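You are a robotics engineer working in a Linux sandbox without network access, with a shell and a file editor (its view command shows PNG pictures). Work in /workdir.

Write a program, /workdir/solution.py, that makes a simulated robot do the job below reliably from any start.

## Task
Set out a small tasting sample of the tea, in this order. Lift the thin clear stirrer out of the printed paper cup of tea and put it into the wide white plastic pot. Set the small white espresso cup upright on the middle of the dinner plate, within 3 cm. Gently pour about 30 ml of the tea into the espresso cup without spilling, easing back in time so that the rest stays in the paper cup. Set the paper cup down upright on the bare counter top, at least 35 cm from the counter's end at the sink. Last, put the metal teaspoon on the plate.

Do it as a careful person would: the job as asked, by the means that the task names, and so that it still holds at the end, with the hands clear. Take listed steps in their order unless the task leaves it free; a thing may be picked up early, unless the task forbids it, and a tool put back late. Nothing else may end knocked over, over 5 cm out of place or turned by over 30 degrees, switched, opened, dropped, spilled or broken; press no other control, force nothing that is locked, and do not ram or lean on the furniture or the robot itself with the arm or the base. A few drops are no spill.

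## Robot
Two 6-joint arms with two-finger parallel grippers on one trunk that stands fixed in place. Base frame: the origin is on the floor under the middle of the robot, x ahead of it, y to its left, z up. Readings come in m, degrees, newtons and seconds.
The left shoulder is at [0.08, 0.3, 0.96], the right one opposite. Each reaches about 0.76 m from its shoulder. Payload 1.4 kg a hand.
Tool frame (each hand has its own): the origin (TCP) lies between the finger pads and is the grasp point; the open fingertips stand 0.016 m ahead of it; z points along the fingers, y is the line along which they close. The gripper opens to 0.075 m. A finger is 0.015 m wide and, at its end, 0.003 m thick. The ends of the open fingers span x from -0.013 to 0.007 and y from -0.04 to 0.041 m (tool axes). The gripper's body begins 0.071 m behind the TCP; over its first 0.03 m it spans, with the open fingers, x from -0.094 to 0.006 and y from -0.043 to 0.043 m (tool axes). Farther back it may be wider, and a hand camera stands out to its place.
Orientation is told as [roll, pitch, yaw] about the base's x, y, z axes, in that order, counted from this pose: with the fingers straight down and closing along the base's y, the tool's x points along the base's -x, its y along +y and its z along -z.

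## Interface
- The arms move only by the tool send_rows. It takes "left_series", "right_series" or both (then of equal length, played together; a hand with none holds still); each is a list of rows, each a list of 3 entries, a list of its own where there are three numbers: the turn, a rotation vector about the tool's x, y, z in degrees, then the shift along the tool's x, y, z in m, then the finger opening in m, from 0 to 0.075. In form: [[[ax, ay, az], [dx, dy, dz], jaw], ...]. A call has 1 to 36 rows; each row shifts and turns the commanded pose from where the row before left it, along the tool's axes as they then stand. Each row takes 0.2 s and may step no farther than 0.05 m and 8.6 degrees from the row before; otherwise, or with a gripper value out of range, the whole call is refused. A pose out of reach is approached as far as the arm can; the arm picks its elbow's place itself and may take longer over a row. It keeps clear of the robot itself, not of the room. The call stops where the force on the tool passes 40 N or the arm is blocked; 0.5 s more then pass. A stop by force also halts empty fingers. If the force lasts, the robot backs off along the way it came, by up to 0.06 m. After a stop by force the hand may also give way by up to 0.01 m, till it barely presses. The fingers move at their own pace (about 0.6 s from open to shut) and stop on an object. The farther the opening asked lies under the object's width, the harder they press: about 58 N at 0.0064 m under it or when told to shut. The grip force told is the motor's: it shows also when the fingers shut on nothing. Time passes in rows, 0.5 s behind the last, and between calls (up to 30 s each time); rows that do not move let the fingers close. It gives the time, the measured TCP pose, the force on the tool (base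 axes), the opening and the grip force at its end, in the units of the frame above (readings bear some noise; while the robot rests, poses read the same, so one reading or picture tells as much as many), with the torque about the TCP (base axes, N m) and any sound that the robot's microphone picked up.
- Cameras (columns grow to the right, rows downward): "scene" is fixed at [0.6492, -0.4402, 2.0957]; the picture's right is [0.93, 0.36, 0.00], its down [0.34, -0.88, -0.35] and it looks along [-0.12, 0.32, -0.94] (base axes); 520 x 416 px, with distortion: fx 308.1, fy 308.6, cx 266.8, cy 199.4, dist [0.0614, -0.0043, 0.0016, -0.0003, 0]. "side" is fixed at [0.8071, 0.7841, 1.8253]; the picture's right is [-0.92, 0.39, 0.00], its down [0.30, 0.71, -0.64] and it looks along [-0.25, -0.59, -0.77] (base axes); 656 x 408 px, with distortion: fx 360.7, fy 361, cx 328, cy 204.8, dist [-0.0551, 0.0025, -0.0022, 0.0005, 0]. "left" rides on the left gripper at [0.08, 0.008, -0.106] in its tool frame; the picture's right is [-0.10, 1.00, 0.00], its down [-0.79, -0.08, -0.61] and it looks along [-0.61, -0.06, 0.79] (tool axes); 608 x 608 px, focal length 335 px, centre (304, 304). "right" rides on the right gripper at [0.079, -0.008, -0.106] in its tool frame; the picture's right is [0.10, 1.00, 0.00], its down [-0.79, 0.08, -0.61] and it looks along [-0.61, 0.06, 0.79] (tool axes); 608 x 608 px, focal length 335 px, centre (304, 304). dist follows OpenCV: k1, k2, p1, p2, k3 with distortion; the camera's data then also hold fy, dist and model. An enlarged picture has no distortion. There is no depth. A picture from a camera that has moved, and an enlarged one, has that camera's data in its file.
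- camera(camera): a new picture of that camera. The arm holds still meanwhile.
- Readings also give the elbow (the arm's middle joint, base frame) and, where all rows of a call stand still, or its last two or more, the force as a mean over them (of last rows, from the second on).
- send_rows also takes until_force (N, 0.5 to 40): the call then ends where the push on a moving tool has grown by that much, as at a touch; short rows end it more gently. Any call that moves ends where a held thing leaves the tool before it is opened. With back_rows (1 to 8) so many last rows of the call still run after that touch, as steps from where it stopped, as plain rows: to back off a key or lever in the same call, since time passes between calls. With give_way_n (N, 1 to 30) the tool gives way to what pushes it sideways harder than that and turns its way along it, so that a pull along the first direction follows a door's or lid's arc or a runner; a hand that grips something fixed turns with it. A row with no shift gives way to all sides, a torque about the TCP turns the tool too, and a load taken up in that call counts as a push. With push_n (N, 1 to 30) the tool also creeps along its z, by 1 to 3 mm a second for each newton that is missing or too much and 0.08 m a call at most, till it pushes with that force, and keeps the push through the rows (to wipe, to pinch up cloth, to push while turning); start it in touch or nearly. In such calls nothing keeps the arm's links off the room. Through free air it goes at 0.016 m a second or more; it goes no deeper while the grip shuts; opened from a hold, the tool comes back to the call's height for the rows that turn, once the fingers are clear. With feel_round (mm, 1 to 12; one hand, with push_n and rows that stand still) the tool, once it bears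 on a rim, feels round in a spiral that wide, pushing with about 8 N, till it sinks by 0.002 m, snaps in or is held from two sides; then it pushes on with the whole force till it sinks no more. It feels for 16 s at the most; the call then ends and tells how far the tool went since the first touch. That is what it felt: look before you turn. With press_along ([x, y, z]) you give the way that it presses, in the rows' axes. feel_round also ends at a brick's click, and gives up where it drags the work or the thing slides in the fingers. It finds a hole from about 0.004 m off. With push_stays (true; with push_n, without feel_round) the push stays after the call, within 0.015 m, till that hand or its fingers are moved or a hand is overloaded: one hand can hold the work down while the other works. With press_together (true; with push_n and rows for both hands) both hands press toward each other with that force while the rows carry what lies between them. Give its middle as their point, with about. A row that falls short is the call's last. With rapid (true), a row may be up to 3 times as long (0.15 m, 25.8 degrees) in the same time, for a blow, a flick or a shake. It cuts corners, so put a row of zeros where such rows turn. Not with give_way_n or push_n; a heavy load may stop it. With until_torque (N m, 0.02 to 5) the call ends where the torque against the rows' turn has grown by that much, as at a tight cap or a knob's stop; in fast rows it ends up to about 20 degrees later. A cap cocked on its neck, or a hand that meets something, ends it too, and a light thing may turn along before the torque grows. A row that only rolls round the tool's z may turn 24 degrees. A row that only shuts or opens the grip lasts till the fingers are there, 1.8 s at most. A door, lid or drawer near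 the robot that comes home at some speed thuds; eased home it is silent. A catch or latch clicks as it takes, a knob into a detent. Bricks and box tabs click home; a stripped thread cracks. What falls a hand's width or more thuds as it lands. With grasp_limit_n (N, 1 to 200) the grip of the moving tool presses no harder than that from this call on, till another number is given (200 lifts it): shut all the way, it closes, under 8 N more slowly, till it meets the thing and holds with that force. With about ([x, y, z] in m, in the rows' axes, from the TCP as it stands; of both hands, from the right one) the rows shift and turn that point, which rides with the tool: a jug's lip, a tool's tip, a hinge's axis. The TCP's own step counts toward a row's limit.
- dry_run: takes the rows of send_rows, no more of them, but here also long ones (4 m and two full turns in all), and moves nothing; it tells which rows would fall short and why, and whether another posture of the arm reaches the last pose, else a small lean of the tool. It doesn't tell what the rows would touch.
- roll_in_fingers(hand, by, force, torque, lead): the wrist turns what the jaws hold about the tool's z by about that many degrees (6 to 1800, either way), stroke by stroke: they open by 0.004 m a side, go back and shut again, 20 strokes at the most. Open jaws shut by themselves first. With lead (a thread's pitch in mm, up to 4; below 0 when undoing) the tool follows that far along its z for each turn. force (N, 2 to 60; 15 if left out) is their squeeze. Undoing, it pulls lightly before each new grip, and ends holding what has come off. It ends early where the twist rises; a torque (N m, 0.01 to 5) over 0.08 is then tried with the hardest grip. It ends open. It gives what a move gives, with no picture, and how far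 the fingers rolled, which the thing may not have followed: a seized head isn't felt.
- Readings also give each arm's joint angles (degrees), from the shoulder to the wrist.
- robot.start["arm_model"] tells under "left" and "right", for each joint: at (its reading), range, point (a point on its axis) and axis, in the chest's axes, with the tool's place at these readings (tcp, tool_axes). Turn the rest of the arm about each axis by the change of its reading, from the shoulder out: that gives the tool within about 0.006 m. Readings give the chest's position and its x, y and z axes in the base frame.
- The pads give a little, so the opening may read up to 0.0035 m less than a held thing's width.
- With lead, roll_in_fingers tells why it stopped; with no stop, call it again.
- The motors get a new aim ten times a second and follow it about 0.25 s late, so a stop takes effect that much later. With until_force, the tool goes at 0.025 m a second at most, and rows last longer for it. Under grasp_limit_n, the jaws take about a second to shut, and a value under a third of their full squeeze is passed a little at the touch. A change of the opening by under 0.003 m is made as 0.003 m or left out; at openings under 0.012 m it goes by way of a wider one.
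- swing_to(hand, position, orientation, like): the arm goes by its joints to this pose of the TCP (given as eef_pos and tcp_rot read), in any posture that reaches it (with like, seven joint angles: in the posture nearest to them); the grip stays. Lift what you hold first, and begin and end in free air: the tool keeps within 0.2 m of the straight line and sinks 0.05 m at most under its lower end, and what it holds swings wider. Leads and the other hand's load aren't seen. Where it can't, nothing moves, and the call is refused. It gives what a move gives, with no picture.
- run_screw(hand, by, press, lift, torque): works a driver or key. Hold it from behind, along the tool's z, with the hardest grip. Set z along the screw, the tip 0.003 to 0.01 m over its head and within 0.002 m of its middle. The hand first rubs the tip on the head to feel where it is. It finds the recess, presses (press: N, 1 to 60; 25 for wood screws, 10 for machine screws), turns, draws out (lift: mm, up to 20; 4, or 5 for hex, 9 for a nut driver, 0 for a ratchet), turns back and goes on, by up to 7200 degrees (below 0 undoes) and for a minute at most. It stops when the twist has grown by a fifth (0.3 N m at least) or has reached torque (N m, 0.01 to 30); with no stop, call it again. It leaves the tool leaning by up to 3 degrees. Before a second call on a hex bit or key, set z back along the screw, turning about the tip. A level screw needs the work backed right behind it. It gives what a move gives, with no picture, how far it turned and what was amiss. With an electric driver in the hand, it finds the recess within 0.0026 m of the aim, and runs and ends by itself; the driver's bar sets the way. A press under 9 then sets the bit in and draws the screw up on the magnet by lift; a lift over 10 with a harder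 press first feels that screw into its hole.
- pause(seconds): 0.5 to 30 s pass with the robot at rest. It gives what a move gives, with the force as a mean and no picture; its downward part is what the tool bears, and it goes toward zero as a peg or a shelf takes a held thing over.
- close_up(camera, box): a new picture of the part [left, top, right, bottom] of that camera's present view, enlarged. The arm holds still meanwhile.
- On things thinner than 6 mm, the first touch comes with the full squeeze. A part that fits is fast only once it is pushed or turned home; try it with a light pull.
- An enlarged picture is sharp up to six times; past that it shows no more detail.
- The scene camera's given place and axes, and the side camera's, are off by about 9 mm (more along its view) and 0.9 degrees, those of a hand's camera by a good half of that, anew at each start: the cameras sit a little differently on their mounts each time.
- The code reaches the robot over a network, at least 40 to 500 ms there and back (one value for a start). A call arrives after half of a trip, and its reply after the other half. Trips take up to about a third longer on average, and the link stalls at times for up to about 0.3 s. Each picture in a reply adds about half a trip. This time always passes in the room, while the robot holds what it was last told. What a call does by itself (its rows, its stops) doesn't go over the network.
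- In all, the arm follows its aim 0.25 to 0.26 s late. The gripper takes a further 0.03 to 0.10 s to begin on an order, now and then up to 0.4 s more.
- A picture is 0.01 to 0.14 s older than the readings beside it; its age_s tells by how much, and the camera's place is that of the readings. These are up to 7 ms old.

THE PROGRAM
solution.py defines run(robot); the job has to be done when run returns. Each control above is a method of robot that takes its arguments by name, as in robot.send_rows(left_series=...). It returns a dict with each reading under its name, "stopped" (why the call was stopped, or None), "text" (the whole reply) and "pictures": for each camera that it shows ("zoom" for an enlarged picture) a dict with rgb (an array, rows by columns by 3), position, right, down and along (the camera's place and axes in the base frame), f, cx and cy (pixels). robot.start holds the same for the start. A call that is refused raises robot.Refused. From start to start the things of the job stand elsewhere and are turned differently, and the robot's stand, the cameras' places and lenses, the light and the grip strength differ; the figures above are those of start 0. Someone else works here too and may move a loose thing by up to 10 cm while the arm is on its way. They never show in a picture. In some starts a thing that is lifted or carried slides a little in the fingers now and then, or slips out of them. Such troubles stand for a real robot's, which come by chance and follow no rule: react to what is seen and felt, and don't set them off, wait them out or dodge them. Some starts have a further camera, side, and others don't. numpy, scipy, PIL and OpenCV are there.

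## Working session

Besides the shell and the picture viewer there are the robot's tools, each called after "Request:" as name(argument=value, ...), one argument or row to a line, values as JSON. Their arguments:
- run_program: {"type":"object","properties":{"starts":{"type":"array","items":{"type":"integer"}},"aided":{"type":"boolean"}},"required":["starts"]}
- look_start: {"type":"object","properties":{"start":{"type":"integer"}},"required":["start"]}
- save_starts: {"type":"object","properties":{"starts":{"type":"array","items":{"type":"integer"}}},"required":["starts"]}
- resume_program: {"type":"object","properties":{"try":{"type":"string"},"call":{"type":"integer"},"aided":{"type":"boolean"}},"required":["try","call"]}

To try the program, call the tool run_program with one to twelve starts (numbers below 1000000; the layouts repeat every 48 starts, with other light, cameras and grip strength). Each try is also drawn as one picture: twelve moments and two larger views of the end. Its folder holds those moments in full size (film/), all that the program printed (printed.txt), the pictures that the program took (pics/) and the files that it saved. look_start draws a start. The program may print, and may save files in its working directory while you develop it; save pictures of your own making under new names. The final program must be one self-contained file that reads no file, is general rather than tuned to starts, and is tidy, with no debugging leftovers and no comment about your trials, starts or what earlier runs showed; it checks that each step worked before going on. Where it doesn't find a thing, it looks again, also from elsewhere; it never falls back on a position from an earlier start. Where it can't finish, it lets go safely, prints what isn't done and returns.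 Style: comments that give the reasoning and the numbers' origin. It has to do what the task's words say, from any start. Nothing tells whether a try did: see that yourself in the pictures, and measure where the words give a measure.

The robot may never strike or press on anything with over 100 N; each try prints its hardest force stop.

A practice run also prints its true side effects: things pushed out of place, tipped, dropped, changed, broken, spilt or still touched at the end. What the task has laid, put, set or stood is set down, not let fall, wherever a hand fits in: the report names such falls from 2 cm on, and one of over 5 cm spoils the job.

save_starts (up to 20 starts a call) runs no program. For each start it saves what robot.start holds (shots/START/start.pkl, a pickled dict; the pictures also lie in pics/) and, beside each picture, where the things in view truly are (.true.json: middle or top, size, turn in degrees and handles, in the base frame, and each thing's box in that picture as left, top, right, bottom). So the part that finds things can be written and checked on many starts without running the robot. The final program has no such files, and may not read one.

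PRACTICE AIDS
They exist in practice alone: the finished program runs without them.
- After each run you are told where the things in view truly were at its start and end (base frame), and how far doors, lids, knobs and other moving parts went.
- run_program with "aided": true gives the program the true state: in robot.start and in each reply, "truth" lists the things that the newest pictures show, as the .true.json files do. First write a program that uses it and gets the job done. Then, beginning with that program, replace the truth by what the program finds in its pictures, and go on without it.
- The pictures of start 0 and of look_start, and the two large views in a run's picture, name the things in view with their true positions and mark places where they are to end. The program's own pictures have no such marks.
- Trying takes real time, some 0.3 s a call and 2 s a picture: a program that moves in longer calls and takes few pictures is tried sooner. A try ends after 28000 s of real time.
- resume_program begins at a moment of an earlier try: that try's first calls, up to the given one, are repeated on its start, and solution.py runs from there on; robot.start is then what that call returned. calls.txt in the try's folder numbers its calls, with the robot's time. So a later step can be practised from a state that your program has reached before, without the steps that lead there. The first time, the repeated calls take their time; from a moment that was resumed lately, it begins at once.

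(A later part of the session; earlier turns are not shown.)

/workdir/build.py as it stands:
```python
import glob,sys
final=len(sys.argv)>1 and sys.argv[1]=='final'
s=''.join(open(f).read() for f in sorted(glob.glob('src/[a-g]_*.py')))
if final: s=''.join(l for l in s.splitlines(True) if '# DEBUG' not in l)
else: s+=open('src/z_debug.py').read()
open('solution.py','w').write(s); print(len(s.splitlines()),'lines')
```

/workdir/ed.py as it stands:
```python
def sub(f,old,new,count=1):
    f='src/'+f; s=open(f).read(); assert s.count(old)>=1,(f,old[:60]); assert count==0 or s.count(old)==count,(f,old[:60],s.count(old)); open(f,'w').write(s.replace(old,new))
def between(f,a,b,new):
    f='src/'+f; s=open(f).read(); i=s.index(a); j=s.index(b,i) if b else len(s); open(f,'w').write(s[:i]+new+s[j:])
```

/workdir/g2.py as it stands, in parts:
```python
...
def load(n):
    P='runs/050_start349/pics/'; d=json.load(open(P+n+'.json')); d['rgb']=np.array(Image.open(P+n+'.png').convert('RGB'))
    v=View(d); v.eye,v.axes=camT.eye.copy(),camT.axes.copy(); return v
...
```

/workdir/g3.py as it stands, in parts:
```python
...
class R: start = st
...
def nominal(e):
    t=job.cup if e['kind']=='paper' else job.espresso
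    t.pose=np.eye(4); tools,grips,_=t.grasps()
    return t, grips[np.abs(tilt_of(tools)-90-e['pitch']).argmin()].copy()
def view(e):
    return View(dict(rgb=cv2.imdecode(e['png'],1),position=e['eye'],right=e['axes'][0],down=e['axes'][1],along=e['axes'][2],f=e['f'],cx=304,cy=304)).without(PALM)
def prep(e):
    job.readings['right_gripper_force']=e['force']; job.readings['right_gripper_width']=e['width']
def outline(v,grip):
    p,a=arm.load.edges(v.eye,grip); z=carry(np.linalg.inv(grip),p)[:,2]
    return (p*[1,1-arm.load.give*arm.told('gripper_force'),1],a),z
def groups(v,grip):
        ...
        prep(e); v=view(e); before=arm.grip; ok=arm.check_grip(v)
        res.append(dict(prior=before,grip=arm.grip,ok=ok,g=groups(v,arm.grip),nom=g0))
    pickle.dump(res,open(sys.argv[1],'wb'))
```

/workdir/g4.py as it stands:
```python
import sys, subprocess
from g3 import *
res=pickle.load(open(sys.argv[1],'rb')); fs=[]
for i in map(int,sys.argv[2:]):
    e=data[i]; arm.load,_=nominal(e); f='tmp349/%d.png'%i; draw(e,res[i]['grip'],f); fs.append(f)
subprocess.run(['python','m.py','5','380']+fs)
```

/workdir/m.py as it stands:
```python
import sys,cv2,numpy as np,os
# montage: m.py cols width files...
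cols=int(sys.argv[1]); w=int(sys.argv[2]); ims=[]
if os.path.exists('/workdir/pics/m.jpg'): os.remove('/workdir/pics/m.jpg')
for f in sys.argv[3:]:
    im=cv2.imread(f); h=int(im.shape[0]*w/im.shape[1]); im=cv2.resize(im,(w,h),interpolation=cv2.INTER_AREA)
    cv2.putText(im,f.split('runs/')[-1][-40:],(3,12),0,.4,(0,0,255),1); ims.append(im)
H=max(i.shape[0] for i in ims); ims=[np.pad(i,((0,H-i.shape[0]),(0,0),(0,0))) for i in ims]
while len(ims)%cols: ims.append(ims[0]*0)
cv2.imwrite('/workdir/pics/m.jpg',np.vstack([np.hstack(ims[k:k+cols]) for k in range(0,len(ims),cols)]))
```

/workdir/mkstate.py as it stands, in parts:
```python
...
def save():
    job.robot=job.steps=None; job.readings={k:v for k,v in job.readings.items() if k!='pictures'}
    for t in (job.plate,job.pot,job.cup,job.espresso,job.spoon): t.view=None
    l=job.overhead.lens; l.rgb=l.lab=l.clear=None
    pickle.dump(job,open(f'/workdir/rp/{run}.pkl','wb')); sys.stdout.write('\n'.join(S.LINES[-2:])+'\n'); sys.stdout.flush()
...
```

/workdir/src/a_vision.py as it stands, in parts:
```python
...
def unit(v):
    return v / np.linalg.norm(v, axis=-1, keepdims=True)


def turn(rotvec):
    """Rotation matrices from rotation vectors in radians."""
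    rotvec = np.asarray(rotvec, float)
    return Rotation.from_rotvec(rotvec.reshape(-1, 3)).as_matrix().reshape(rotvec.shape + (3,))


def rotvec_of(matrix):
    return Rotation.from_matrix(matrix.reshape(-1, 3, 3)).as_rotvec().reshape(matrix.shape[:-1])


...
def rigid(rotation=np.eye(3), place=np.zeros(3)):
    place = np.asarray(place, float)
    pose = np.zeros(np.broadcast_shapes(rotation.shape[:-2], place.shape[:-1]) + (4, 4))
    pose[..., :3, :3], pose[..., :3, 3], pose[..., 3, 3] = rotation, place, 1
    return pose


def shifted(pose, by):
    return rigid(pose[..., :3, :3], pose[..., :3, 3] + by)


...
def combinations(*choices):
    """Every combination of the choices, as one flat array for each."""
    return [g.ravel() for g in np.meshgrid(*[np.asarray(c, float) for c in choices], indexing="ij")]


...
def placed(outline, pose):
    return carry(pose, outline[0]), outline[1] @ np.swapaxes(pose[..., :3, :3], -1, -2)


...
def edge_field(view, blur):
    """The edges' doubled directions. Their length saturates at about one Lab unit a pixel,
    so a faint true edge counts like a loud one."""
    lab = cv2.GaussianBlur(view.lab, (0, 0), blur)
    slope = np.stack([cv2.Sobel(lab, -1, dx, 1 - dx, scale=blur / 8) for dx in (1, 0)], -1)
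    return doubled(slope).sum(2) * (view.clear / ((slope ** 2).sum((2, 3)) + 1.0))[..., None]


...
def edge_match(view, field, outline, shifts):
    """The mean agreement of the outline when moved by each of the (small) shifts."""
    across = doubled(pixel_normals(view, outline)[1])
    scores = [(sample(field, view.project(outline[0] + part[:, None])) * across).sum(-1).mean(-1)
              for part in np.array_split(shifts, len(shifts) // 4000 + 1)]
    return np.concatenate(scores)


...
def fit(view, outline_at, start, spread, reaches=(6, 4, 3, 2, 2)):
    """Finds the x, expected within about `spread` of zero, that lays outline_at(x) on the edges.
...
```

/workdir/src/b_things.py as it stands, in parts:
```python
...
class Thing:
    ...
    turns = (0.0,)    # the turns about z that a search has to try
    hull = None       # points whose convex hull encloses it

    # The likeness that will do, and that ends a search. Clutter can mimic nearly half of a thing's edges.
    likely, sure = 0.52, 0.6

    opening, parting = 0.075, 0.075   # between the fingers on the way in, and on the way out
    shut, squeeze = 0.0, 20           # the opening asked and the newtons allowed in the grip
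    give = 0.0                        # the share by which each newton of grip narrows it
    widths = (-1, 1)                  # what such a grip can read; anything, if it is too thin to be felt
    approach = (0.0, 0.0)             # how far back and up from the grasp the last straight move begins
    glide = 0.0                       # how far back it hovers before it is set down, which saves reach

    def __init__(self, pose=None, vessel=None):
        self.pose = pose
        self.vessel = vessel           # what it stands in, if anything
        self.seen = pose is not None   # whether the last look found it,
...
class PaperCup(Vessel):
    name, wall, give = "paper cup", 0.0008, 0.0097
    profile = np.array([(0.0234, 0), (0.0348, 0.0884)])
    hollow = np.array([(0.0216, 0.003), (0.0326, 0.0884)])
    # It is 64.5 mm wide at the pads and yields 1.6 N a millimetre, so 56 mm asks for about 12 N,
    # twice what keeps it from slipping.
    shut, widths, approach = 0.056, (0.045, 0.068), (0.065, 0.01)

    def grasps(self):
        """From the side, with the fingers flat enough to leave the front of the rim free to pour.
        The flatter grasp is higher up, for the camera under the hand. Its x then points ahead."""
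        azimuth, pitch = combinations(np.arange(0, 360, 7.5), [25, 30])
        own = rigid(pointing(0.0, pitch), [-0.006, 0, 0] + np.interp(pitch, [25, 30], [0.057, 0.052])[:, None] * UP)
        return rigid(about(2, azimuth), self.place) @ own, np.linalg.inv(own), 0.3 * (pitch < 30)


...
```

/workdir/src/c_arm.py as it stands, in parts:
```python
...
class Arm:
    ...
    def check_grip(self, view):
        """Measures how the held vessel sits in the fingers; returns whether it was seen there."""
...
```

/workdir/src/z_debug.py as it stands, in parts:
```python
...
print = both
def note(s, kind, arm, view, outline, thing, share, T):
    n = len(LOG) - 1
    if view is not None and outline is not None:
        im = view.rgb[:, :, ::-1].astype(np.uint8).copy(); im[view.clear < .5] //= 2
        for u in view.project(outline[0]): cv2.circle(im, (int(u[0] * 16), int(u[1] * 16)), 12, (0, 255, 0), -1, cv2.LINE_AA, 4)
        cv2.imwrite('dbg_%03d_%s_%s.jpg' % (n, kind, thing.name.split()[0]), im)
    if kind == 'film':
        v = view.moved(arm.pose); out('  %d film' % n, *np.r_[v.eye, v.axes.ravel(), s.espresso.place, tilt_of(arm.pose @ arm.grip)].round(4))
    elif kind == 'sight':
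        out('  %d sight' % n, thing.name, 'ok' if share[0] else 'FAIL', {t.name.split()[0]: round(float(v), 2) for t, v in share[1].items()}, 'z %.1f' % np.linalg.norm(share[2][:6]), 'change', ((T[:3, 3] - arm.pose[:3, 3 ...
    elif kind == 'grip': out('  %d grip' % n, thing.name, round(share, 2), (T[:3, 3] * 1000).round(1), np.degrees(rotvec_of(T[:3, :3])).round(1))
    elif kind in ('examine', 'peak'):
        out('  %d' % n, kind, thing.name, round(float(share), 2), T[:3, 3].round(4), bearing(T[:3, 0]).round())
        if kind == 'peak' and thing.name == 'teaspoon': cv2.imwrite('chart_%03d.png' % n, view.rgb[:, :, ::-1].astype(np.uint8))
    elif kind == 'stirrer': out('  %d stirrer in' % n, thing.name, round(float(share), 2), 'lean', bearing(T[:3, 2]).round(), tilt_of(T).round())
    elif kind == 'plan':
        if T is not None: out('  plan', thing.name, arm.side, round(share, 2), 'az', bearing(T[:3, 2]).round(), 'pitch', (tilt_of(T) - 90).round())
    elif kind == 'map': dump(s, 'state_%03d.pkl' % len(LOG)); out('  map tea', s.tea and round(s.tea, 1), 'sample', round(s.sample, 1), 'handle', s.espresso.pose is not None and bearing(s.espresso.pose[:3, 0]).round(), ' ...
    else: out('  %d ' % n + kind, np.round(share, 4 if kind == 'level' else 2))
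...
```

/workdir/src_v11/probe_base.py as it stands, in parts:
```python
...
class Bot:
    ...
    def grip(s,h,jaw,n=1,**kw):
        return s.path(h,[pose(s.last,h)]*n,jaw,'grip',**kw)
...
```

View /workdir/pics/m.jpg

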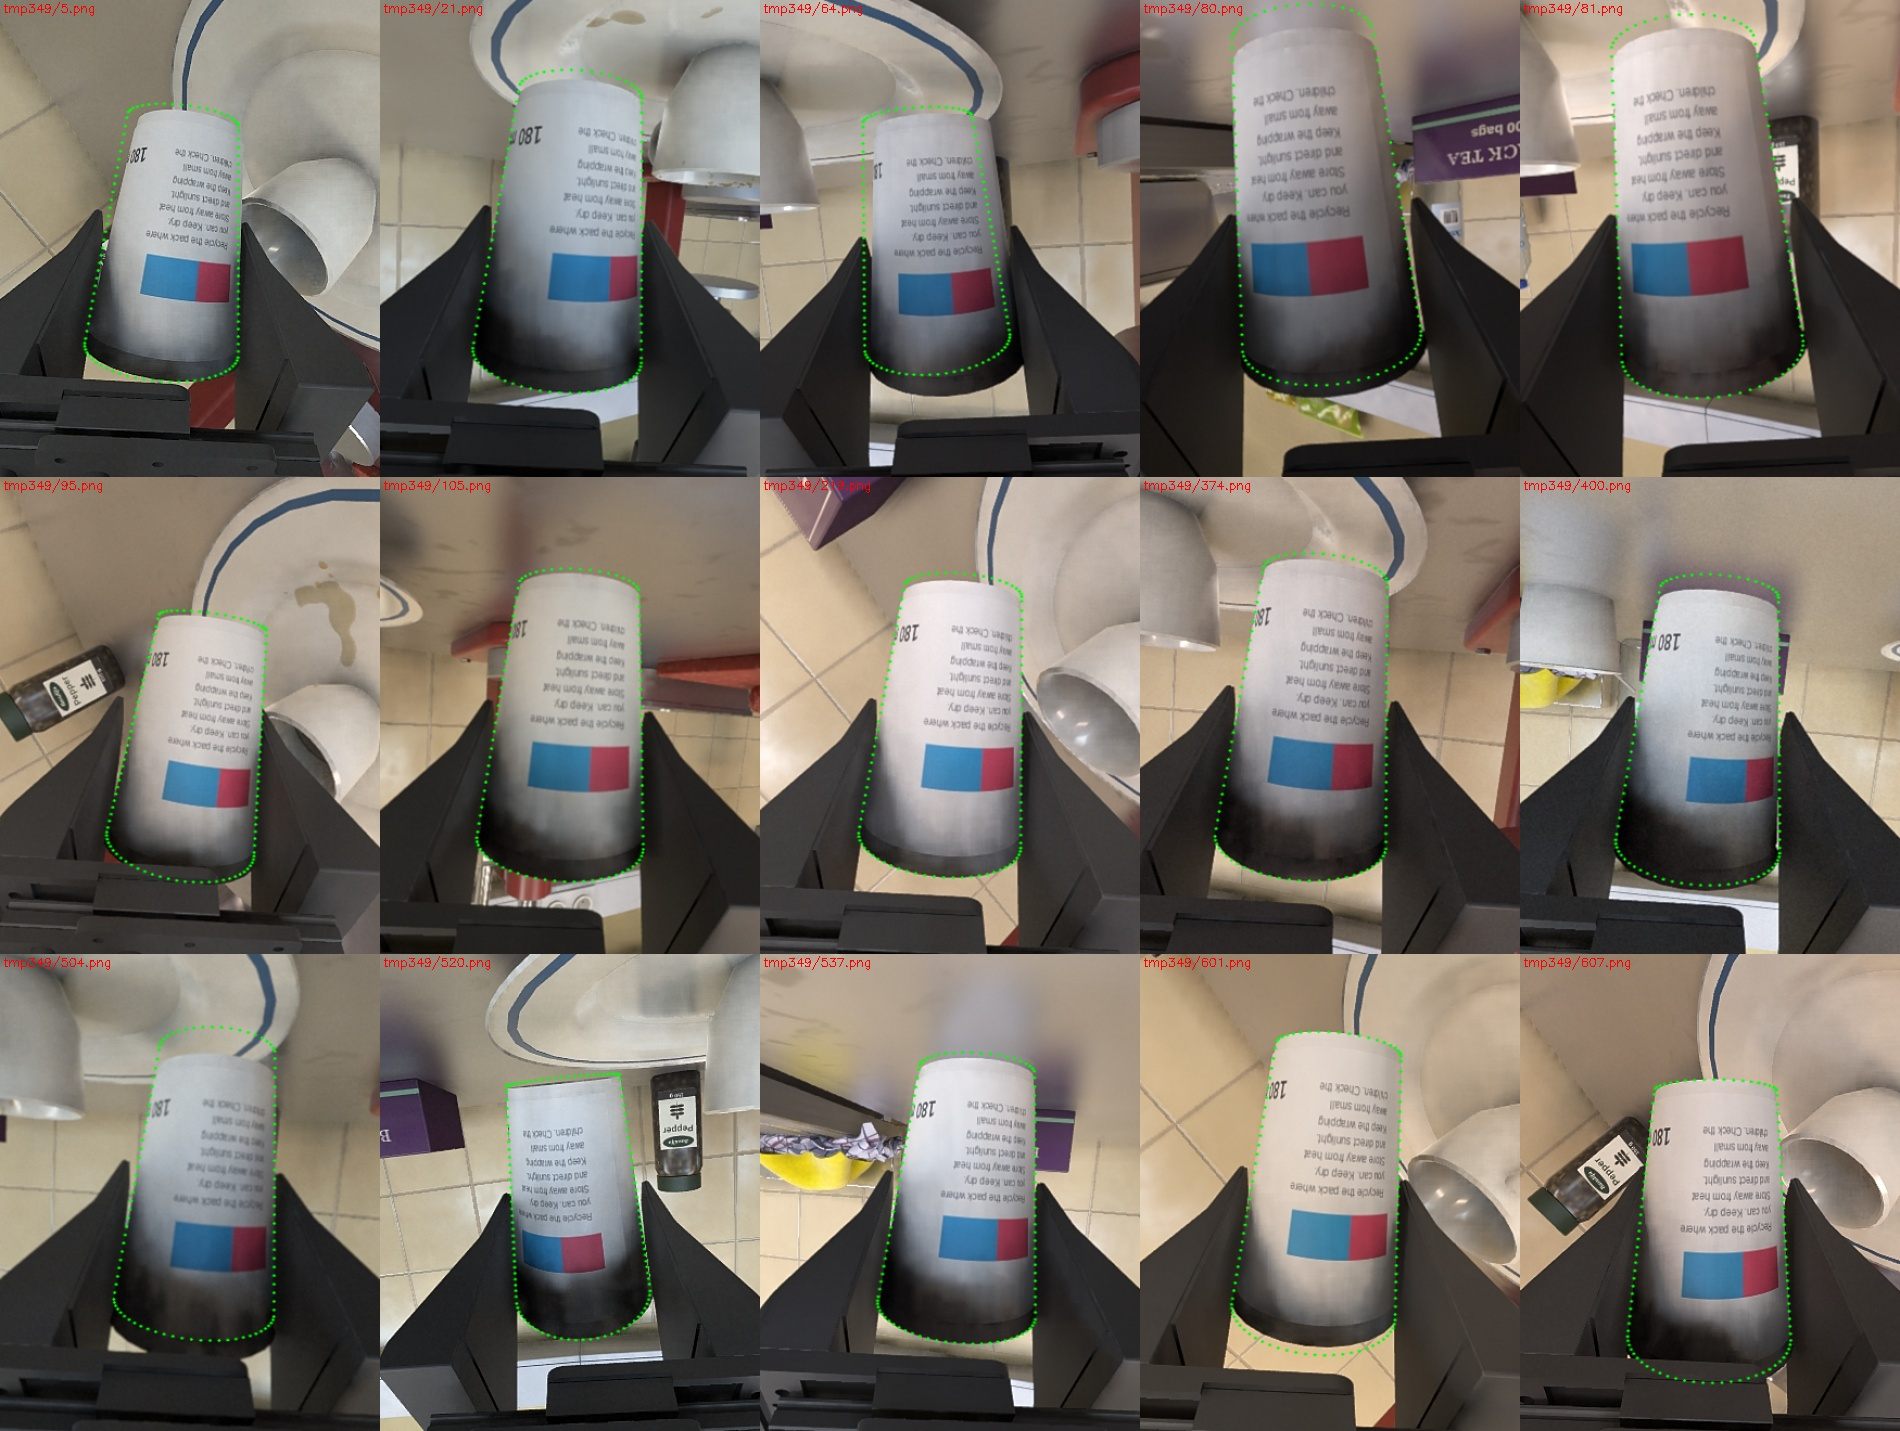

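```bash
cd /workdir; cat > g5.py <<'E'
from g3 import *
res=pickle.load(open('grips_old.pkl','rb'))
rows=[]
for i,e in enumerate(data):
    if e['kind']!='paper': continue
    arm.load,g0=nominal(e); prep(e); v=view(e); grip=res[i]['grip']; H=arm.load.height
    def at(x):
        g=rigid(turn(x[3:6]),x[:3])@grip
        p,a=arm.load.outline(g[:3,:3].T@(v.eye-g[:3,3])); 
        return p,a,g
    p,a,_=at(np.zeros(9)); z=p[:,2]/H
    def o(x):
        q=p*np.c_[1+x[8]+0*z,1-0.115+x[6]+x[7]*(z-.6),1+0*z]
        return placed((q,a),rigid(turn(x[3:6]),x[:3])@grip)
    x,found,seen,doubt=fit(v,o,np.zeros(9),[.004,.002,.004,.03,.05,.03,.05,.05,.0001],(8,6,4,3,2,2))
    G=[z<1e-3,(z>1e-3)&(z<.999),z>.999]
    sh=[found[g].sum()/max(seen[g].sum(),1) for g in G]
    g=rigid(turn(x[3:6]),x[:3])@grip; d=g@np.linalg.inv(g0)
    rows.append([i,e['fresh'],e['force'],e['width']*1000,1-.115+x[6],x[7],*sh,*(d[:3,3]*1000),*np.degrees(rotvec_of(d[:3,:3]))])
rows=np.array(rows); np.save('rows.npy',rows)
good=rows[(rows[:,6]>.6)&(rows[:,8]>.6)]
print(len(rows),len(good)); print(np.percentile(rows[:,6:9],[1,5,25,50],axis=0).round(2))
print('force width sy taper'); print(np.percentile(good[:,2:6],[5,25,50,75,95],axis=0).round(3))
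print(np.corrcoef(good[:,2:6].T).round(2))
fr=good[good[:,1]>0]; print(len(fr)); print(np.percentile(fr[:,9:],[5,25,50,75,95],axis=0).round(1))
import matplotlib; matplotlib.use('Agg'); import matplotlib.pyplot as plt
f,ax=plt.subplots(1,3,figsize=(15,5)); ax[0].scatter(good[:,2],good[:,4],c=good[:,1],s=8); ax[1].scatter(good[:,3],good[:,4],c=good[:,1],s=8); ax[2].scatter(good[:,0],good[:,4],c=good[:,1],s=8); f.savefig('pics/p.png')
E
python g5.py
```

```text
425 380
[[0.1  0.67 0.3 ]
 [0.68 0.77 0.5 ]
 [0.83 0.83 0.8 ]
 [0.9  0.87 0.9 ]]
force width sy taper
[[10.195 55.095  0.875 -0.032]
 [11.5   57.2    0.886 -0.025]
 [12.4   57.6    0.891 -0.02 ]
 [13.325 57.8    0.899 -0.016]
 [16.1   58.1    0.905 -0.003]]
[[ 1.   -0.15 -0.78  0.15]
 [-0.15  1.    0.25 -0.15]
 [-0.78  0.25  1.   -0.14]
 [ 0.15 -0.15 -0.14  1.  ]]
67
[[-5.2 -1.3 -1.4 -0.3 -1.2 -0.6]
 [-0.8 -0.6 -0.6 -0.  -0.5 -0.4]
 [ 0.3 -0.3 -0.3  0.1 -0.3 -0.1]
 [ 0.9  0.1  0.   0.3  0.   0.2]
 [ 1.9  0.5  0.9  0.5  0.4  0.5]]Traceback (most recent call last):
  File "/workdir/g5.py", line 26, in <module>
    import matplotlib; matplotlib.use('Agg'); import matplotlib.pyplot as plt
    ^^^^^^^^^^^^^^^^^
ModuleNotFoundError: No module named 'matplotlib'
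```

```bash
cd /workdir; python - <<'E'
import cv2,numpy as np
P='runs/050_start349/pics/'
ims=[]
for n in (105,110,116):
    im=cv2.imread(P+'%d_right.png'%n)[100:470,200:420].astype(np.float32)/255
    ims.append(cv2.resize((im**0.55*255).astype(np.uint8),None,fx=3,fy=3,interpolation=cv2.INTER_CUBIC))
cv2.imwrite('pics/m.jpg',np.hstack(ims))
r=np.load('rows.npy'); g=r[(r[:,6]>.6)&(r[:,8]>.6)]
for lo in range(6,22,2):
    s=g[(g[:,2]>=lo)&(g[:,2]<lo+2)]
    if len(s): print(lo,len(s),s[:,2:6].mean(0).round(3),s[:,4].std().round(3))
E
```

```text
8 14 [ 9.600e+00  5.765e+01  9.050e-01 -1.900e-02] 0.002
10 114 [ 1.1112e+01  5.7458e+01  8.9900e-01 -1.9000e-02] 0.006
12 173 [ 1.2683e+01  5.7347e+01  8.9100e-01 -2.2000e-02] 0.007
14 55 [ 1.4867e+01  5.7098e+01  8.8200e-01 -1.7000e-02] 0.007
16 24 [ 1.6379e+01  5.7100e+01  8.7700e-01 -1.1000e-02] 0.005
```

View /workdir/pics/m.jpg

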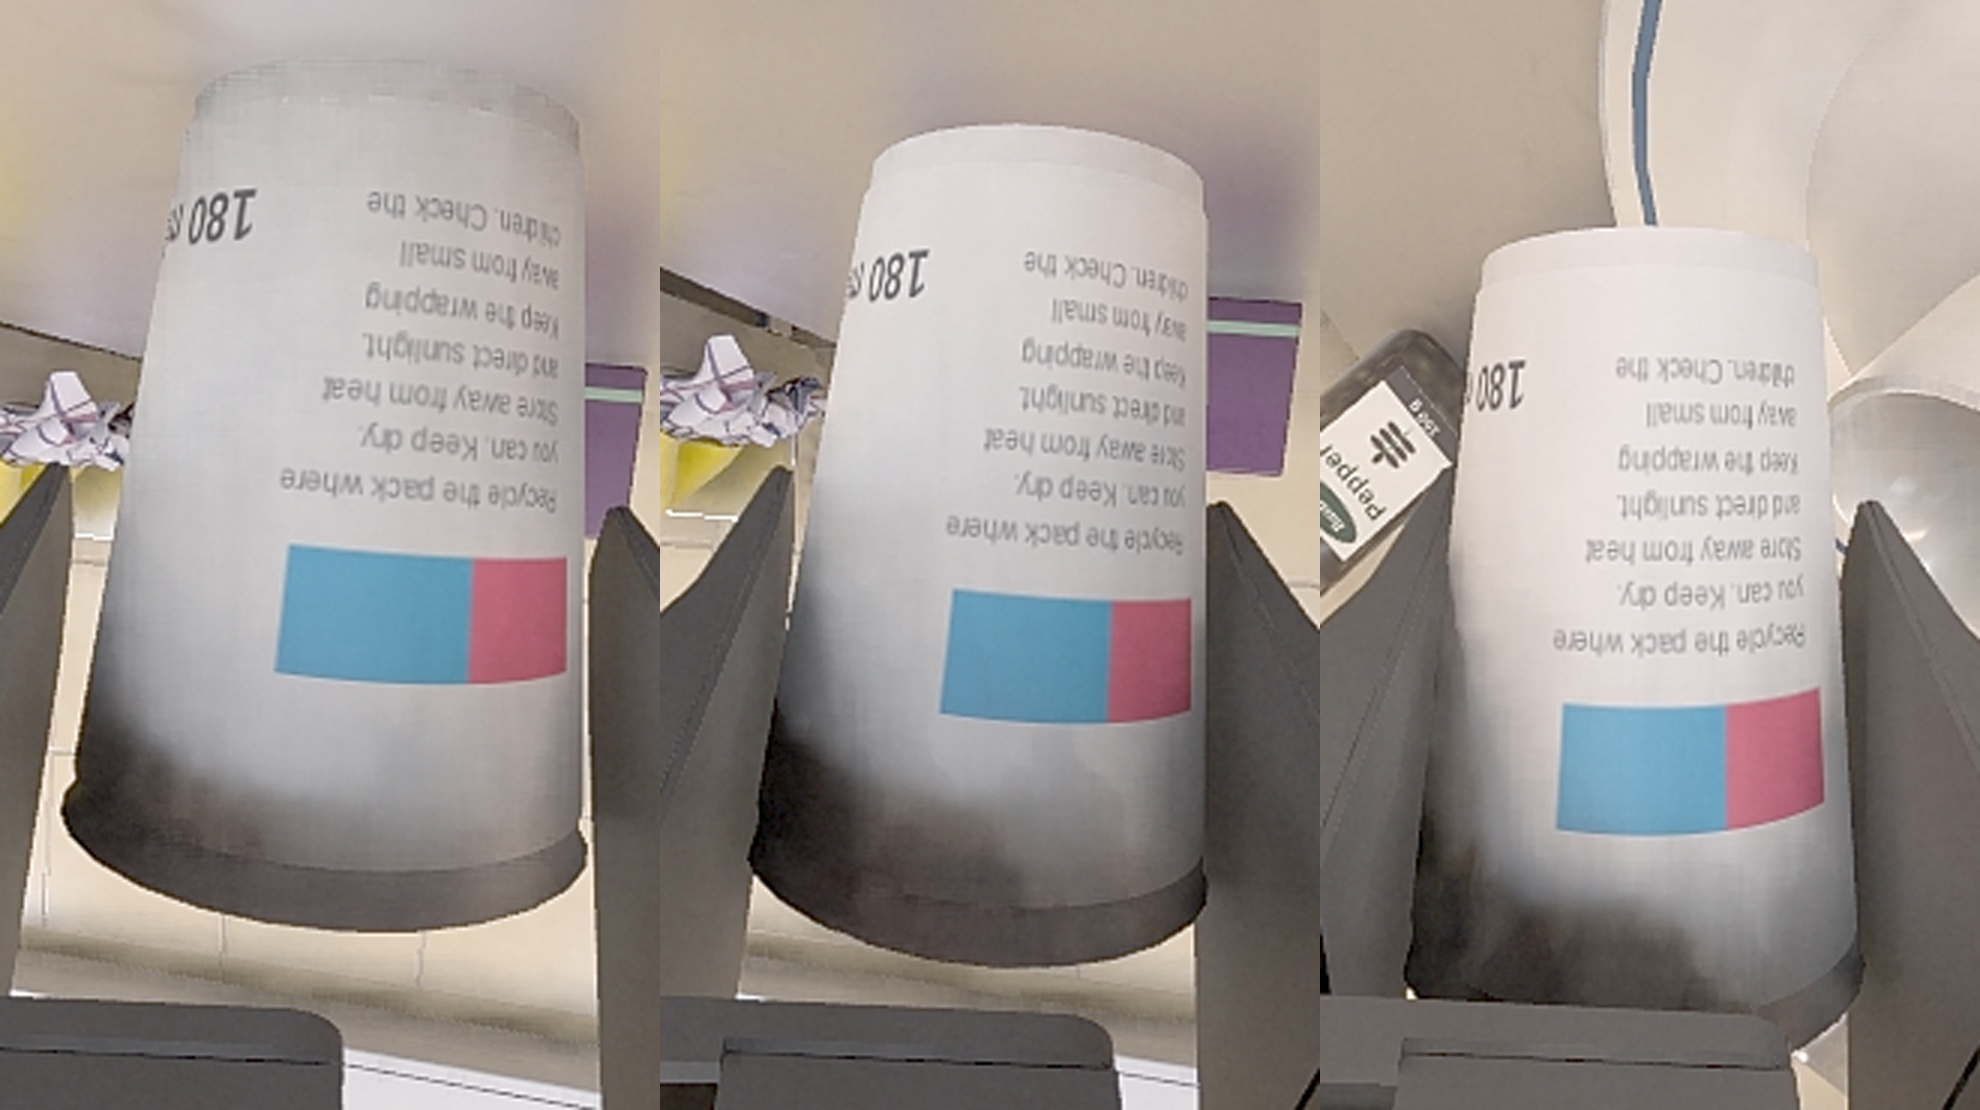

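```bash
cd /workdir; cat > g6.py <<'E'
from g3 import *
res=pickle.load(open('grips_old.pkl','rb'))
rows=[]
for i,e in enumerate(data):
    if e['kind']!='paper' or i%2: continue
    arm.load,g0=nominal(e); prep(e); v=view(e); grip=res[i]['grip']; H=arm.load.height
    p,a=arm.load.outline(grip[:3,:3].T@(v.eye-grip[:3,3])); z=p[:,2]/H
    k=(z<0.92)|(z>.999); p,a,z=p[k],a[k],z[k]
    G=[z<1e-3,(z>1e-3)&(z<.999),z>.999]; out=unit(p*[1,1,0])
    def o(x):
        q=p+out*(G[1]*(x[7]*(1-z)+x[8]*z))[:,None]
        return placed((q*[1,1-0.11+x[6],1],a),rigid(turn(x[3:6]),x[:3])@grip)
    x,found,seen,doubt=fit(v,o,np.zeros(9),[.004,.002,.004,.03,.05,.03,.03,.002,.002],(8,6,4,3,2,2))
    sh=[found[g].sum()/max(seen[g].sum(),1) for g in G]
    g=rigid(turn(x[3:6]),x[:3])@grip; d=g@np.linalg.inv(g0)
    rows.append([i,e['fresh'],e['force'],.89+x[6],x[7]*1000,x[8]*1000,*sh,*(d[:3,3]*1000),*np.degrees(rotvec_of(d[:3,:3]))])
rows=np.array(rows)
good=rows[(rows[:,6]>.6)&(rows[:,8]>.6)]
print(len(rows),len(good)); print(np.percentile(rows[:,6:9],[1,5,25,50],axis=0).round(2))
print('force sy dfoot dtop'); print(np.percentile(good[:,2:6],[5,25,50,75,95],axis=0).round(3))
print(np.polyfit(good[:,2],good[:,3],1))
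fr=good[good[:,1]>0]; print(len(fr)); print(np.percentile(fr[:,9:],[5,25,50,75,95],axis=0).round(1))
E
python g6.py; grep -n "profile\|\.give\|check_grip" src/[a-f]_*.py | cut -c1-170
```

```text
212 190
[[0.03 0.74 0.26]
 [0.74 0.78 0.4 ]
 [0.87 0.84 0.84]
 [0.92 0.88 0.93]]
force sy dfoot dtop
[[10.045  0.88   0.136 -0.681]
 [11.4    0.887  0.372 -0.432]
 [12.35   0.891  0.472 -0.253]
 [13.3    0.894  0.599 -0.084]
 [16.     0.899  0.711  0.173]]
[-0.00264351  0.92352843]
32
[[-5.1 -1.  -1.4 -0.1 -0.8 -0.7]
 [-0.5 -0.5 -0.7  0.  -0.3 -0.4]
 [ 0.3 -0.3 -0.2  0.2  0.1 -0.1]
 [ 0.8 -0.1  0.   0.3  0.2  0.1]
 [ 1.7  0.2  1.1  0.4  0.6  0.4]]
src/b_things.py:72:    """A round vessel. `profile` lists (radius, height) from its foot to its rim, `hollow` the same inside it."""
src/b_things.py:73:    profile = hollow = None
src/b_things.py:78:        self.radius, self.height = self.profile[-1]
src/b_things.py:80:        self.hull = np.vstack([circle(np.interp(z, self.profile[:, 1], self.profile[:, 0]), z, 16)[0]
src/b_things.py:99:        steps = np.diff(self.profile, axis=0)
src/b_things.py:102:        for k, (r, z) in enumerate(self.profile):
src/b_things.py:118:        (r0, z0), (r1, z1) = self.profile[k:k + 2]
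src/b_things.py:141:        edge = self.profile[0, 0] * np.abs(np.sin(np.radians(lean)))
src/b_things.py:150:    profile = np.array([(0.036, 0), (0.0452, 0.0615)])
src/b_things.py:156:    profile = np.array([(0.0234, 0), (0.0348, 0.0884)])
src/b_things.py:173:    profile = np.array([(0.0176, 0), (0.0278, 0.0204), (0.0308, 0.0556)])
src/c_arm.py:285:        if self.load.give and self.told("gripper_force") < 10.5 and self.jaw > self.load.shut - 0.005:
src/c_arm.py:375:    def check_grip(self, view):
src/c_arm.py:378:        outline = points * [1, 1 - self.load.give * self.told("gripper_force"), 1], along
src/f_job.py:163:                arm.check_grip(view)
src/f_job.py:333:        taper = np.degrees(np.arctan2(*(cup.profile[1] - cup.profile[0])))
```

```bash
cd /workdir; cp -r src src_bak_050; python - <<'E'
from ed import *
s=open('src/c_arm.py').read()
i=s.index('    def check_grip(self, view):')
s=s[:i]+'''    def check_grip(self, view):
        """Measures how the held vessel sits in the fingers; returns whether it was seen there.

        Flanks fit anywhere along their length, and print can pass for a rim.
        So foot, flanks and rim are judged apart, and each has to be found.
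        """
        load = self.load

        def parts(grip):
            points, along = load.outline(grip[:3, :3].T @ (view.eye - grip[:3, 3]))
            which = np.digitize(points[:, 2], [1e-4, load.height - 1e-4])
            return placed((points, along), grip), np.arange(3)[:, None] == which

        def squeezed(outline, more=0.0):
            return outline[0] * [1, 1 - load.give - more, 1], outline[1]

        def fitted(grip, spread):
            outline, member = parts(grip)
            x, found, seen, _ = fit(view, lambda x: squeezed(placed(outline, rigid(turn(x[3:6]), x[:3])), x[6]),
                                    np.zeros(7), [*spread, 0.002 + 0.15 * load.give], (5, 4, 3, 2, 2))
            # The palm may hide the rim; a part with few points in sight tells neither way.
            return (member @ found + 8 * 0.6) / (member @ seen + 8), rigid(turn(x[3:6]), x[:3]) @ grip

        shares, grip = fitted(self.grip, [0.002, 0.002, 0.002, 0.03, 0.03, 0.03])
        if shares.min() < 0.68:
            # Between the pads it mostly slides and swings about their common axis; a knock can also roll it.
            slides = np.stack(combinations(range(-12, 13), range(-2, 3), range(-5, 6)), 1) * [0.0015, 0.002, 0.003]
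            field, tries = edge_field(view, 1.5), []
            for swing, roll in np.radians(combinations(np.arange(-21, 22, 3), [-6, -3, 0, 3, 6])).T:
                swung = rigid(turn([0, swing, roll])) @ self.grip
                (points, along), member = parts(swung)
                match = sum(edge_match(view, field, squeezed((points[m], along[m])), slides) for m in member) / 3
                match -= 0.03 * ((slides ** 2).sum(1) / 0.015 ** 2 + (swing / 0.3) ** 2 + (roll / 0.15) ** 2)
                tries.append((match.max(), shifted(swung, slides[match.argmax()])))
            slid = max((fitted(guess, [0.004, 0.002, 0.004, 0.03, 0.06, 0.04])
                        for _, guess in sorted(tries, key=lambda t: -t[0])[:6]), key=lambda f: f[0].prod())
            if slid[0].prod() > 1.25 * shares.prod():
                shares, grip = slid
        self.cell.note("grip", self, view, squeezed(parts(grip)[0]), load, shares, grip @ np.linalg.inv(self.grip))  # DEBUG
        self.shares = shares  # DEBUG
        if shares.min() > 0.4:
            self.grip = grip
        return shares.min() > 0.4
'''
open('src/c_arm.py','w').write(s)
sub('b_things.py','give = 0.0                        # the share by which each newton of grip narrows it','give = 0.0                        # the share by which that grip narrows it')
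sub('b_things.py','"paper cup", 0.0008, 0.0097','"paper cup", 0.0008, 0.11')
sub('z_debug.py',"thing.name, round(share, 2), (T[:3, 3] * 1000)","thing.name, np.round(share, 2), (T[:3, 3] * 1000)")
E
python build.py; sed -i "s/1-arm.load.give\*arm.told('gripper_force')/1-arm.load.give/; s/g=groups(v,arm.grip),nom=g0/g=groups(v,arm.grip),nom=g0,sh=arm.shares/" g3.py; time python g3.py grips_new.pkl; cat > g7.py <<'E'
import pickle,numpy as np,sys
from scipy.spatial.transform import Rotation as Ro
np.set_printoptions(suppress=True, linewidth=200)
D=pickle.load(open('/workdir/grips.pkl','rb'));R=pickle.load(open(sys.argv[1],'rb'))
for kind in('paper','espresso'):
    I=[i for i,e in enumerate(D) if e['kind']==kind]
    G=np.array([R[i]['sh'] for i in I])
    print(kind,len(I),'not ok',sum(not R[i]['ok'] for i in I), 'searched', (G.min(1)<.68).sum())
    print(np.percentile(G,[0,1,5,25,50],axis=0).round(2))
    steps=[]
    for i in I:
        g=R[i]['sh']; d=R[i]['grip']@np.linalg.inv(R[i]['prior']); t=d[:3,3]*1000; r=Ro.from_matrix(d[:3,:3]).as_rotvec(degrees=True)
        if g.min()<.5 or np.linalg.norm(t)>3 or np.linalg.norm(r)>3: print(i,D[i]['run'],D[i]['n'],'F' if D[i]['fresh'] else '',np.round(g,2),R[i]['g'][1][2],t.round(1),r.round(1))
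        elif not D[i]['fresh']: steps.append(np.r_[t,r])
    print('scatter',np.std(steps,0).round(2))
E
python g7.py grips_new.pkl
```

```text
2089 lines
paper 425 not ok 0 searched 0
[[0.69 1.88 0.72]
 [0.73 2.68 0.77]
 [0.79 3.62 0.92]
 [2.17 5.48 2.48]
 [2.5  5.93 3.51]]
7 021_start10 136  [2.53 6.45 2.52] 23 [-5.  -0.8 -1.1] [-0.2 -6.4  0.6]
32 021_start13 140  [2.59 6.64 3.81] 30 [-6.4  1.2 -3.1] [ 0.  -4.6  0.3]
50 021_start15 141  [2.72 6.13 2.68] 22 [-4.4 -0.3 -2. ] [-0.1 -1.   0.4]
80 021_start4 97 F [2.27 6.08 3.14] 29 [-4.6 -0.3 -0.5] [0.6 0.1 0.5]
91 021_start5 93  [2.32 4.96 3.03] 31 [-6.3  3.5  9.7] [-0.1 -0.1  2.5]
149 022_start19 118  [2.79 6.21 3.74] 31 [-2.6 -0.1  1.7] [0.  1.2 0.1]
165 022_start25 99  [2.01 5.01 2.65] 31 [-6.8  4.1  5.2] [-0.5  4.4 -1.8]
186 022_start27 129  [2.62 6.06 2.59] 20 [-8.3  0.3 -4.2] [-0.2 -1.6  0.3]
190 022_start32 96 F [2.29 5.62 3.93] 31 [-5.2 -0.5 -0.1] [-0.3 -1.5 -1.7]
358 027_start39 128  [2.03 4.49 2.13] 23 [-7.6  4.6  1.7] [-0.4  0.5  3.7]
411 036_start189 97  [2.34 5.34 3.54] 31 [-5.9  0.8  6.6] [-0.1  2.1 -0.3]
447 036_start211 96 F [2.21 4.58 1.48] 10 [-8.3  0.7 -0.9] [ 0.  -2.2 -0.6]
496 036_start235 114  [2.5  4.68 3.21] 30 [-2.1 -0.4  0.2] [-0.4 -5.  -1.8]
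505 049_start288 113  [2.5  4.87 2.87] 30 [-7.3  2.4  4.3] [-0.2 -0.6  0.6]
521 049_start292 105  [3.18 6.55 3.81] 31 [-6.5  1.6  5.8] [ 0.3  8.7 -1. ]
582 049_start326 114 F [2.52 5.67 3.74] 30 [-5.1 -1.2  2.3] [ 0.5  0.6 -0.7]
608 050_start349 133  [2.68 6.21 1.02] 5 [-8.5 -3.  -7.9] [-0.3  0.7 -5. ]
scatter [0.69 0.69 0.55 0.26 0.33 0.42]
espresso 198 not ok 0 searched 0
[[0.68 2.14 1.55]
 [0.72 2.26 1.81]
 [1.38 2.83 2.28]
 [1.8  3.94 2.69]
 [1.94 4.22 2.98]]
124 022_start16 63 F [1.86 4.07 5.9 ] 61 [ 5.7 -0.4  0.8] [-0.5 -1.1 -2.1]
151 022_start24 62 F [1.9  3.86 3.26] 26 [-4.1 -0.1 -0.2] [ 0.1  1.7 -0.2]
196 022_start5 77 F [2.04 4.   3.32] 27 [-5.9  0.3  1.9] [-0.3  3.   0.6]
214 022_start8 60 F [1.96 4.34 3.4 ] 26 [-4.   0.2  2.1] [0.5 2.5 1.7]
233 026_start122 61 F [1.87 3.85 2.66] 27 [-2.8  0.3 -1.5] [-0.4 -0.   0.4]
369 027_start42 62 F [1.36 2.23 2.69] 26 [-19.1  -2.5 -11.2] [ 0.  -8.6  3.1]
379 027_start43 59 F [1.77 4.16 3.43] 26 [-1.3 -0.3 -1.4] [0.7 2.6 1.3]
scatter [0.5  0.42 0.45 0.14 0.38 0.19]
real	0m36.055s
user	0m36.786s
sys	0m0.548s
```

```bash
cd /workdir; python - <<'E'
from ed import *
sub('c_arm.py','(member @ seen + 8)','((member & seen).sum(1) + 8)')
E
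python build.py; time python g3.py grips_new.pkl; python g7.py grips_new.pkl
```

```text
2089 lines
paper 425 not ok 0 searched 31
[[0.64 0.6  0.43]
 [0.69 0.64 0.54]
 [0.72 0.71 0.68]
 [0.79 0.78 0.78]
 [0.83 0.82 0.85]]
5 021_start10 111  [0.81 0.74 0.78] 20 [-1.9  1.4  0.6] [-0.7 -4.5  1.9]
8 021_start10 159  [0.8  0.89 0.72] 12 [ 0.3  0.7 -3.7] [-0.3 -0.6  0.3]
10 021_start10 184  [0.76 0.82 0.76] 7 [-4.1  0.3  0.1] [-0.2 -4.9  0. ]
31 021_start13 117  [0.81 0.8  0.84] 30 [-3.8  0.  -3.4] [-0.3 -2.3  0.7]
32 021_start13 140  [0.87 0.87 0.88] 30 [-2.3  1.3  1.9] [ 0.6 -3.4  0.8]
48 021_start15 116  [0.81 0.86 0.81] 20 [-3.8  1.  -1.7] [-0.3  0.3  1.3]
64 021_start19 97  [0.82 0.83 0.88] 30 [-2.   2.8  0.7] [-0.8  1.6  1.9]
68 021_start19 147  [0.87 0.77 0.88] 30 [-1.9  1.  -0.1] [ 0.1 -4.4  2. ]
73 021_start32 95  [0.79 0.85 0.86] 30 [-3.9 -0.6  4.1] [-0.2  8.5  0.7]
80 021_start4 97 F [0.71 0.77 0.9 ] 29 [-4.4  0.  -0.7] [-0.6 -1.  -1. ]
92 021_start5 116  [0.84 0.88 0.7 ] 9 [-3.3  2.  -3.2] [-0.7 -1.3  1.9]
123 022_start10 132  [0.88 0.77 0.68] 11 [-2.3  1.1 -2.9] [-0.1 -0.8  3.7]
146 022_start19 97  [0.81 0.76 0.87] 31 [-5.3  0.9  0.4] [-0.3  4.4  0.6]
164 022_start25 97  [0.78 0.82 0.79] 15 [-5.  -0.4 -3.1] [-0.1  0.4  0.3]
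168 022_start25 135  [0.87 0.85 0.78] 9 [-2.3 -1.8 -2.7] [ 0.2 -0.5 -0.7]
186 022_start27 129  [0.87 0.83 0.8 ] 20 [-8.3  0.3 -4.2] [-0.2 -1.6  0.3]
190 022_start32 96 F [0.74 0.77 0.91] 31 [-5.2 -0.5 -0.1] [-0.3 -1.5 -1.7]
281 027_start29 114 F [0.88 0.82 0.9 ] 30 [-4.6 -1.2  0.4] [ 0.1  0.4 -0.1]
301 027_start31 129  [0.81 0.81 0.88] 29 [ 0.2 -4.   1. ] [-0.3 -1.2 -5.1]
334 027_start36 93 F [0.87 0.77 0.9 ] 30 [ 0.  -0.4 -3.6] [-0.   7.3 -0.3]
353 027_start39 94  [0.82 0.77 0.78] 15 [-5.3  0.6 -4.1] [-0.3  2.   0.7]
357 027_start39 126  [0.86 0.73 0.77] 10 [-2.1  3.1 -1.1] [-0.3 -3.9  3.4]
363 027_start40 115 F [0.84 0.83 0.8 ] 30 [ 3.  -1.6  0. ] [ 0.2  0.8 -1. ]
368 027_start40 149  [0.88 0.89 0.9 ] 30 [-2.8  3.9  0.1] [-0.7 -0.1  2. ]
400 035_start221 93 F [0.88 0.8  0.9 ] 30 [-4.1 -1.   0.5] [ 0.4  0.2 -0.5]
409 036_start189 92 F [0.83 0.89 0.72] 25 [-5.3  0.4 -0.4] [-0.8  0.6 -0.9]
412 036_start189 110  [0.82 0.79 0.81] 16 [-2.7  2.6 -1.1] [ 0.1 -1.7  2.5]
416 036_start189 140  [0.81 0.88 0.79] 9 [ 0.1  0.4 -3.8] [ 0.1  3.  -0.2]
421 036_start191 95  [0.81 0.85 0.72] 29 [-2.5  3.  -3.4] [0.1 1.9 5.1]
438 036_start196 96 F [0.78 0.83 0.69] 17 [-14.7  -0.7  -1.8] [-0.5  0.7 -0.9]
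447 036_start211 96 F [0.69 0.62 0.74] 10 [-8.3  0.7 -0.9] [ 0.  -2.2 -0.6]
452 036_start211 137  [0.89 0.6  0.65] 15 [-5.8 -2.4  3.1] [ 0.1  8.1 -0.1]
486 036_start234 108  [0.8  0.85 0.9 ] 30 [-3.9  1.  -2.3] [0.  0.1 2.4]
495 036_start235 112  [0.79 0.86 0.89] 30 [-2.3 -1.6  0.6] [ 0.  -2.7 -3.3]
504 049_start288 111  [0.79 0.79 0.82] 12 [-5.6  0.7 -3.3] [-0.2 -0.8  0.7]
519 049_start292 95 F [0.86 0.87 0.91] 30 [-2.1 -2.2  0.1] [ 0.1 -1.2 -0.3]
520 049_start292 103  [0.87 0.88 0.83] 30 [-4.9  2.   4.4] [ 0.   9.2 -0.1]
582 049_start326 114 F [0.81 0.77 0.89] 30 [-5.1 -1.2  2.3] [ 0.5  0.6 -0.7]
599 049_start329 112 F [0.87 0.83 0.91] 30 [-3.3  0.6 -0.1] [-0.2  0.4  0.1]
602 049_start329 129  [0.73 0.86 0.81] 27 [-6.7  0.3 -0.9] [-0.6  0.8 -1. ]
603 049_start329 131  [0.86 0.8  0.87] 30 [6.8 0.2 0.7] [-0.3 -0.3  0.6]
604 049_start329 144  [0.88 0.85 0.83] 25 [-4.   2.6 -4.2] [-0.1  0.3  3. ]
606 050_start349 114  [0.83 0.77 0.62] 6 [-8.5 -2.5 -7.3] [-0.5 -0.4 -4.9]
621 050_start349 239  [0.85 0.73 0.43] 6 [ 0.  -0.1  0. ] [-0.2  0.5  0.4]
scatter [0.78 0.72 0.48 0.22 0.4  0.34]
espresso 198 not ok 0 searched 48
[[0.48 0.44 0.62]
 [0.56 0.62 0.65]
 [0.63 0.66 0.68]
 [0.74 0.76 0.74]
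 [0.79 0.8  0.81]]
44 021_start15 62  [0.65 0.86 0.89] 26 [-1.1  0.3  4.1] [-0.4  3.6 -2.1]
124 022_start16 63 F [0.77 0.77 0.8 ] 27 [ 4.8 -0.5  2. ] [-0.4  2.5 -2.2]
133 022_start18 59 F [0.78 0.79 0.83] 27 [-1.7 -0.1  1.8] [ 0.1  3.5 -0.1]
151 022_start24 62 F [0.78 0.75 0.86] 26 [-3.9 -0.2 -0.5] [ 0.1  1.1 -0.1]
196 022_start5 77 F [0.76 0.79 0.84] 27 [-5.9  0.4  2.2] [0.4 3.4 1.7]
214 022_start8 60 F [0.77 0.81 0.87] 26 [-4.   0.2  2.1] [0.5 2.5 1.7]
233 026_start122 61 F [0.77 0.77 0.68] 27 [-2.8  0.3 -1.5] [-0.4 -0.   0.4]
258 026_start127 61 F [0.77 0.73 0.77] 26 [1.7 0.4 1.8] [0.4 2.9 2. ]
322 027_start35 62 F [0.83 0.8  0.79] 26 [-1.2 -0.4  4.5] [-0.   2.4  0.2]
331 027_start36 60 F [0.76 0.78 0.84] 26 [1.7 0.5 2.6] [ 0.   2.4 -0.3]
360 027_start40 73 F [0.77 0.66 0.86] 26 [-1.6 -1.1  2.5] [-0.2  2.6  0.3]
369 027_start42 62 F [0.55 0.44 0.71] 26 [-19.1  -2.5 -11.2] [ 0.  -8.6  3.1]
390 035_start188 64  [0.48 0.7  0.84] 26 [-0.1  0.5 -0.1] [-0. -0. -0.]
587 049_start328 61 F [0.79 0.67 0.81] 61 [3.7 0.  1.8] [ 0.2  0.6 -0.4]
scatter [0.42 0.42 0.42 0.16 0.53 0.26]
real	2m45.336s
user	2m45.398s
sys	0m1.169s
```

```bash
cd /workdir; python g4.py grips_new.pkl 5 64 80 400 504 520 438 439 447 601 602 603 606 369 390
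```

```text
(no output)
```

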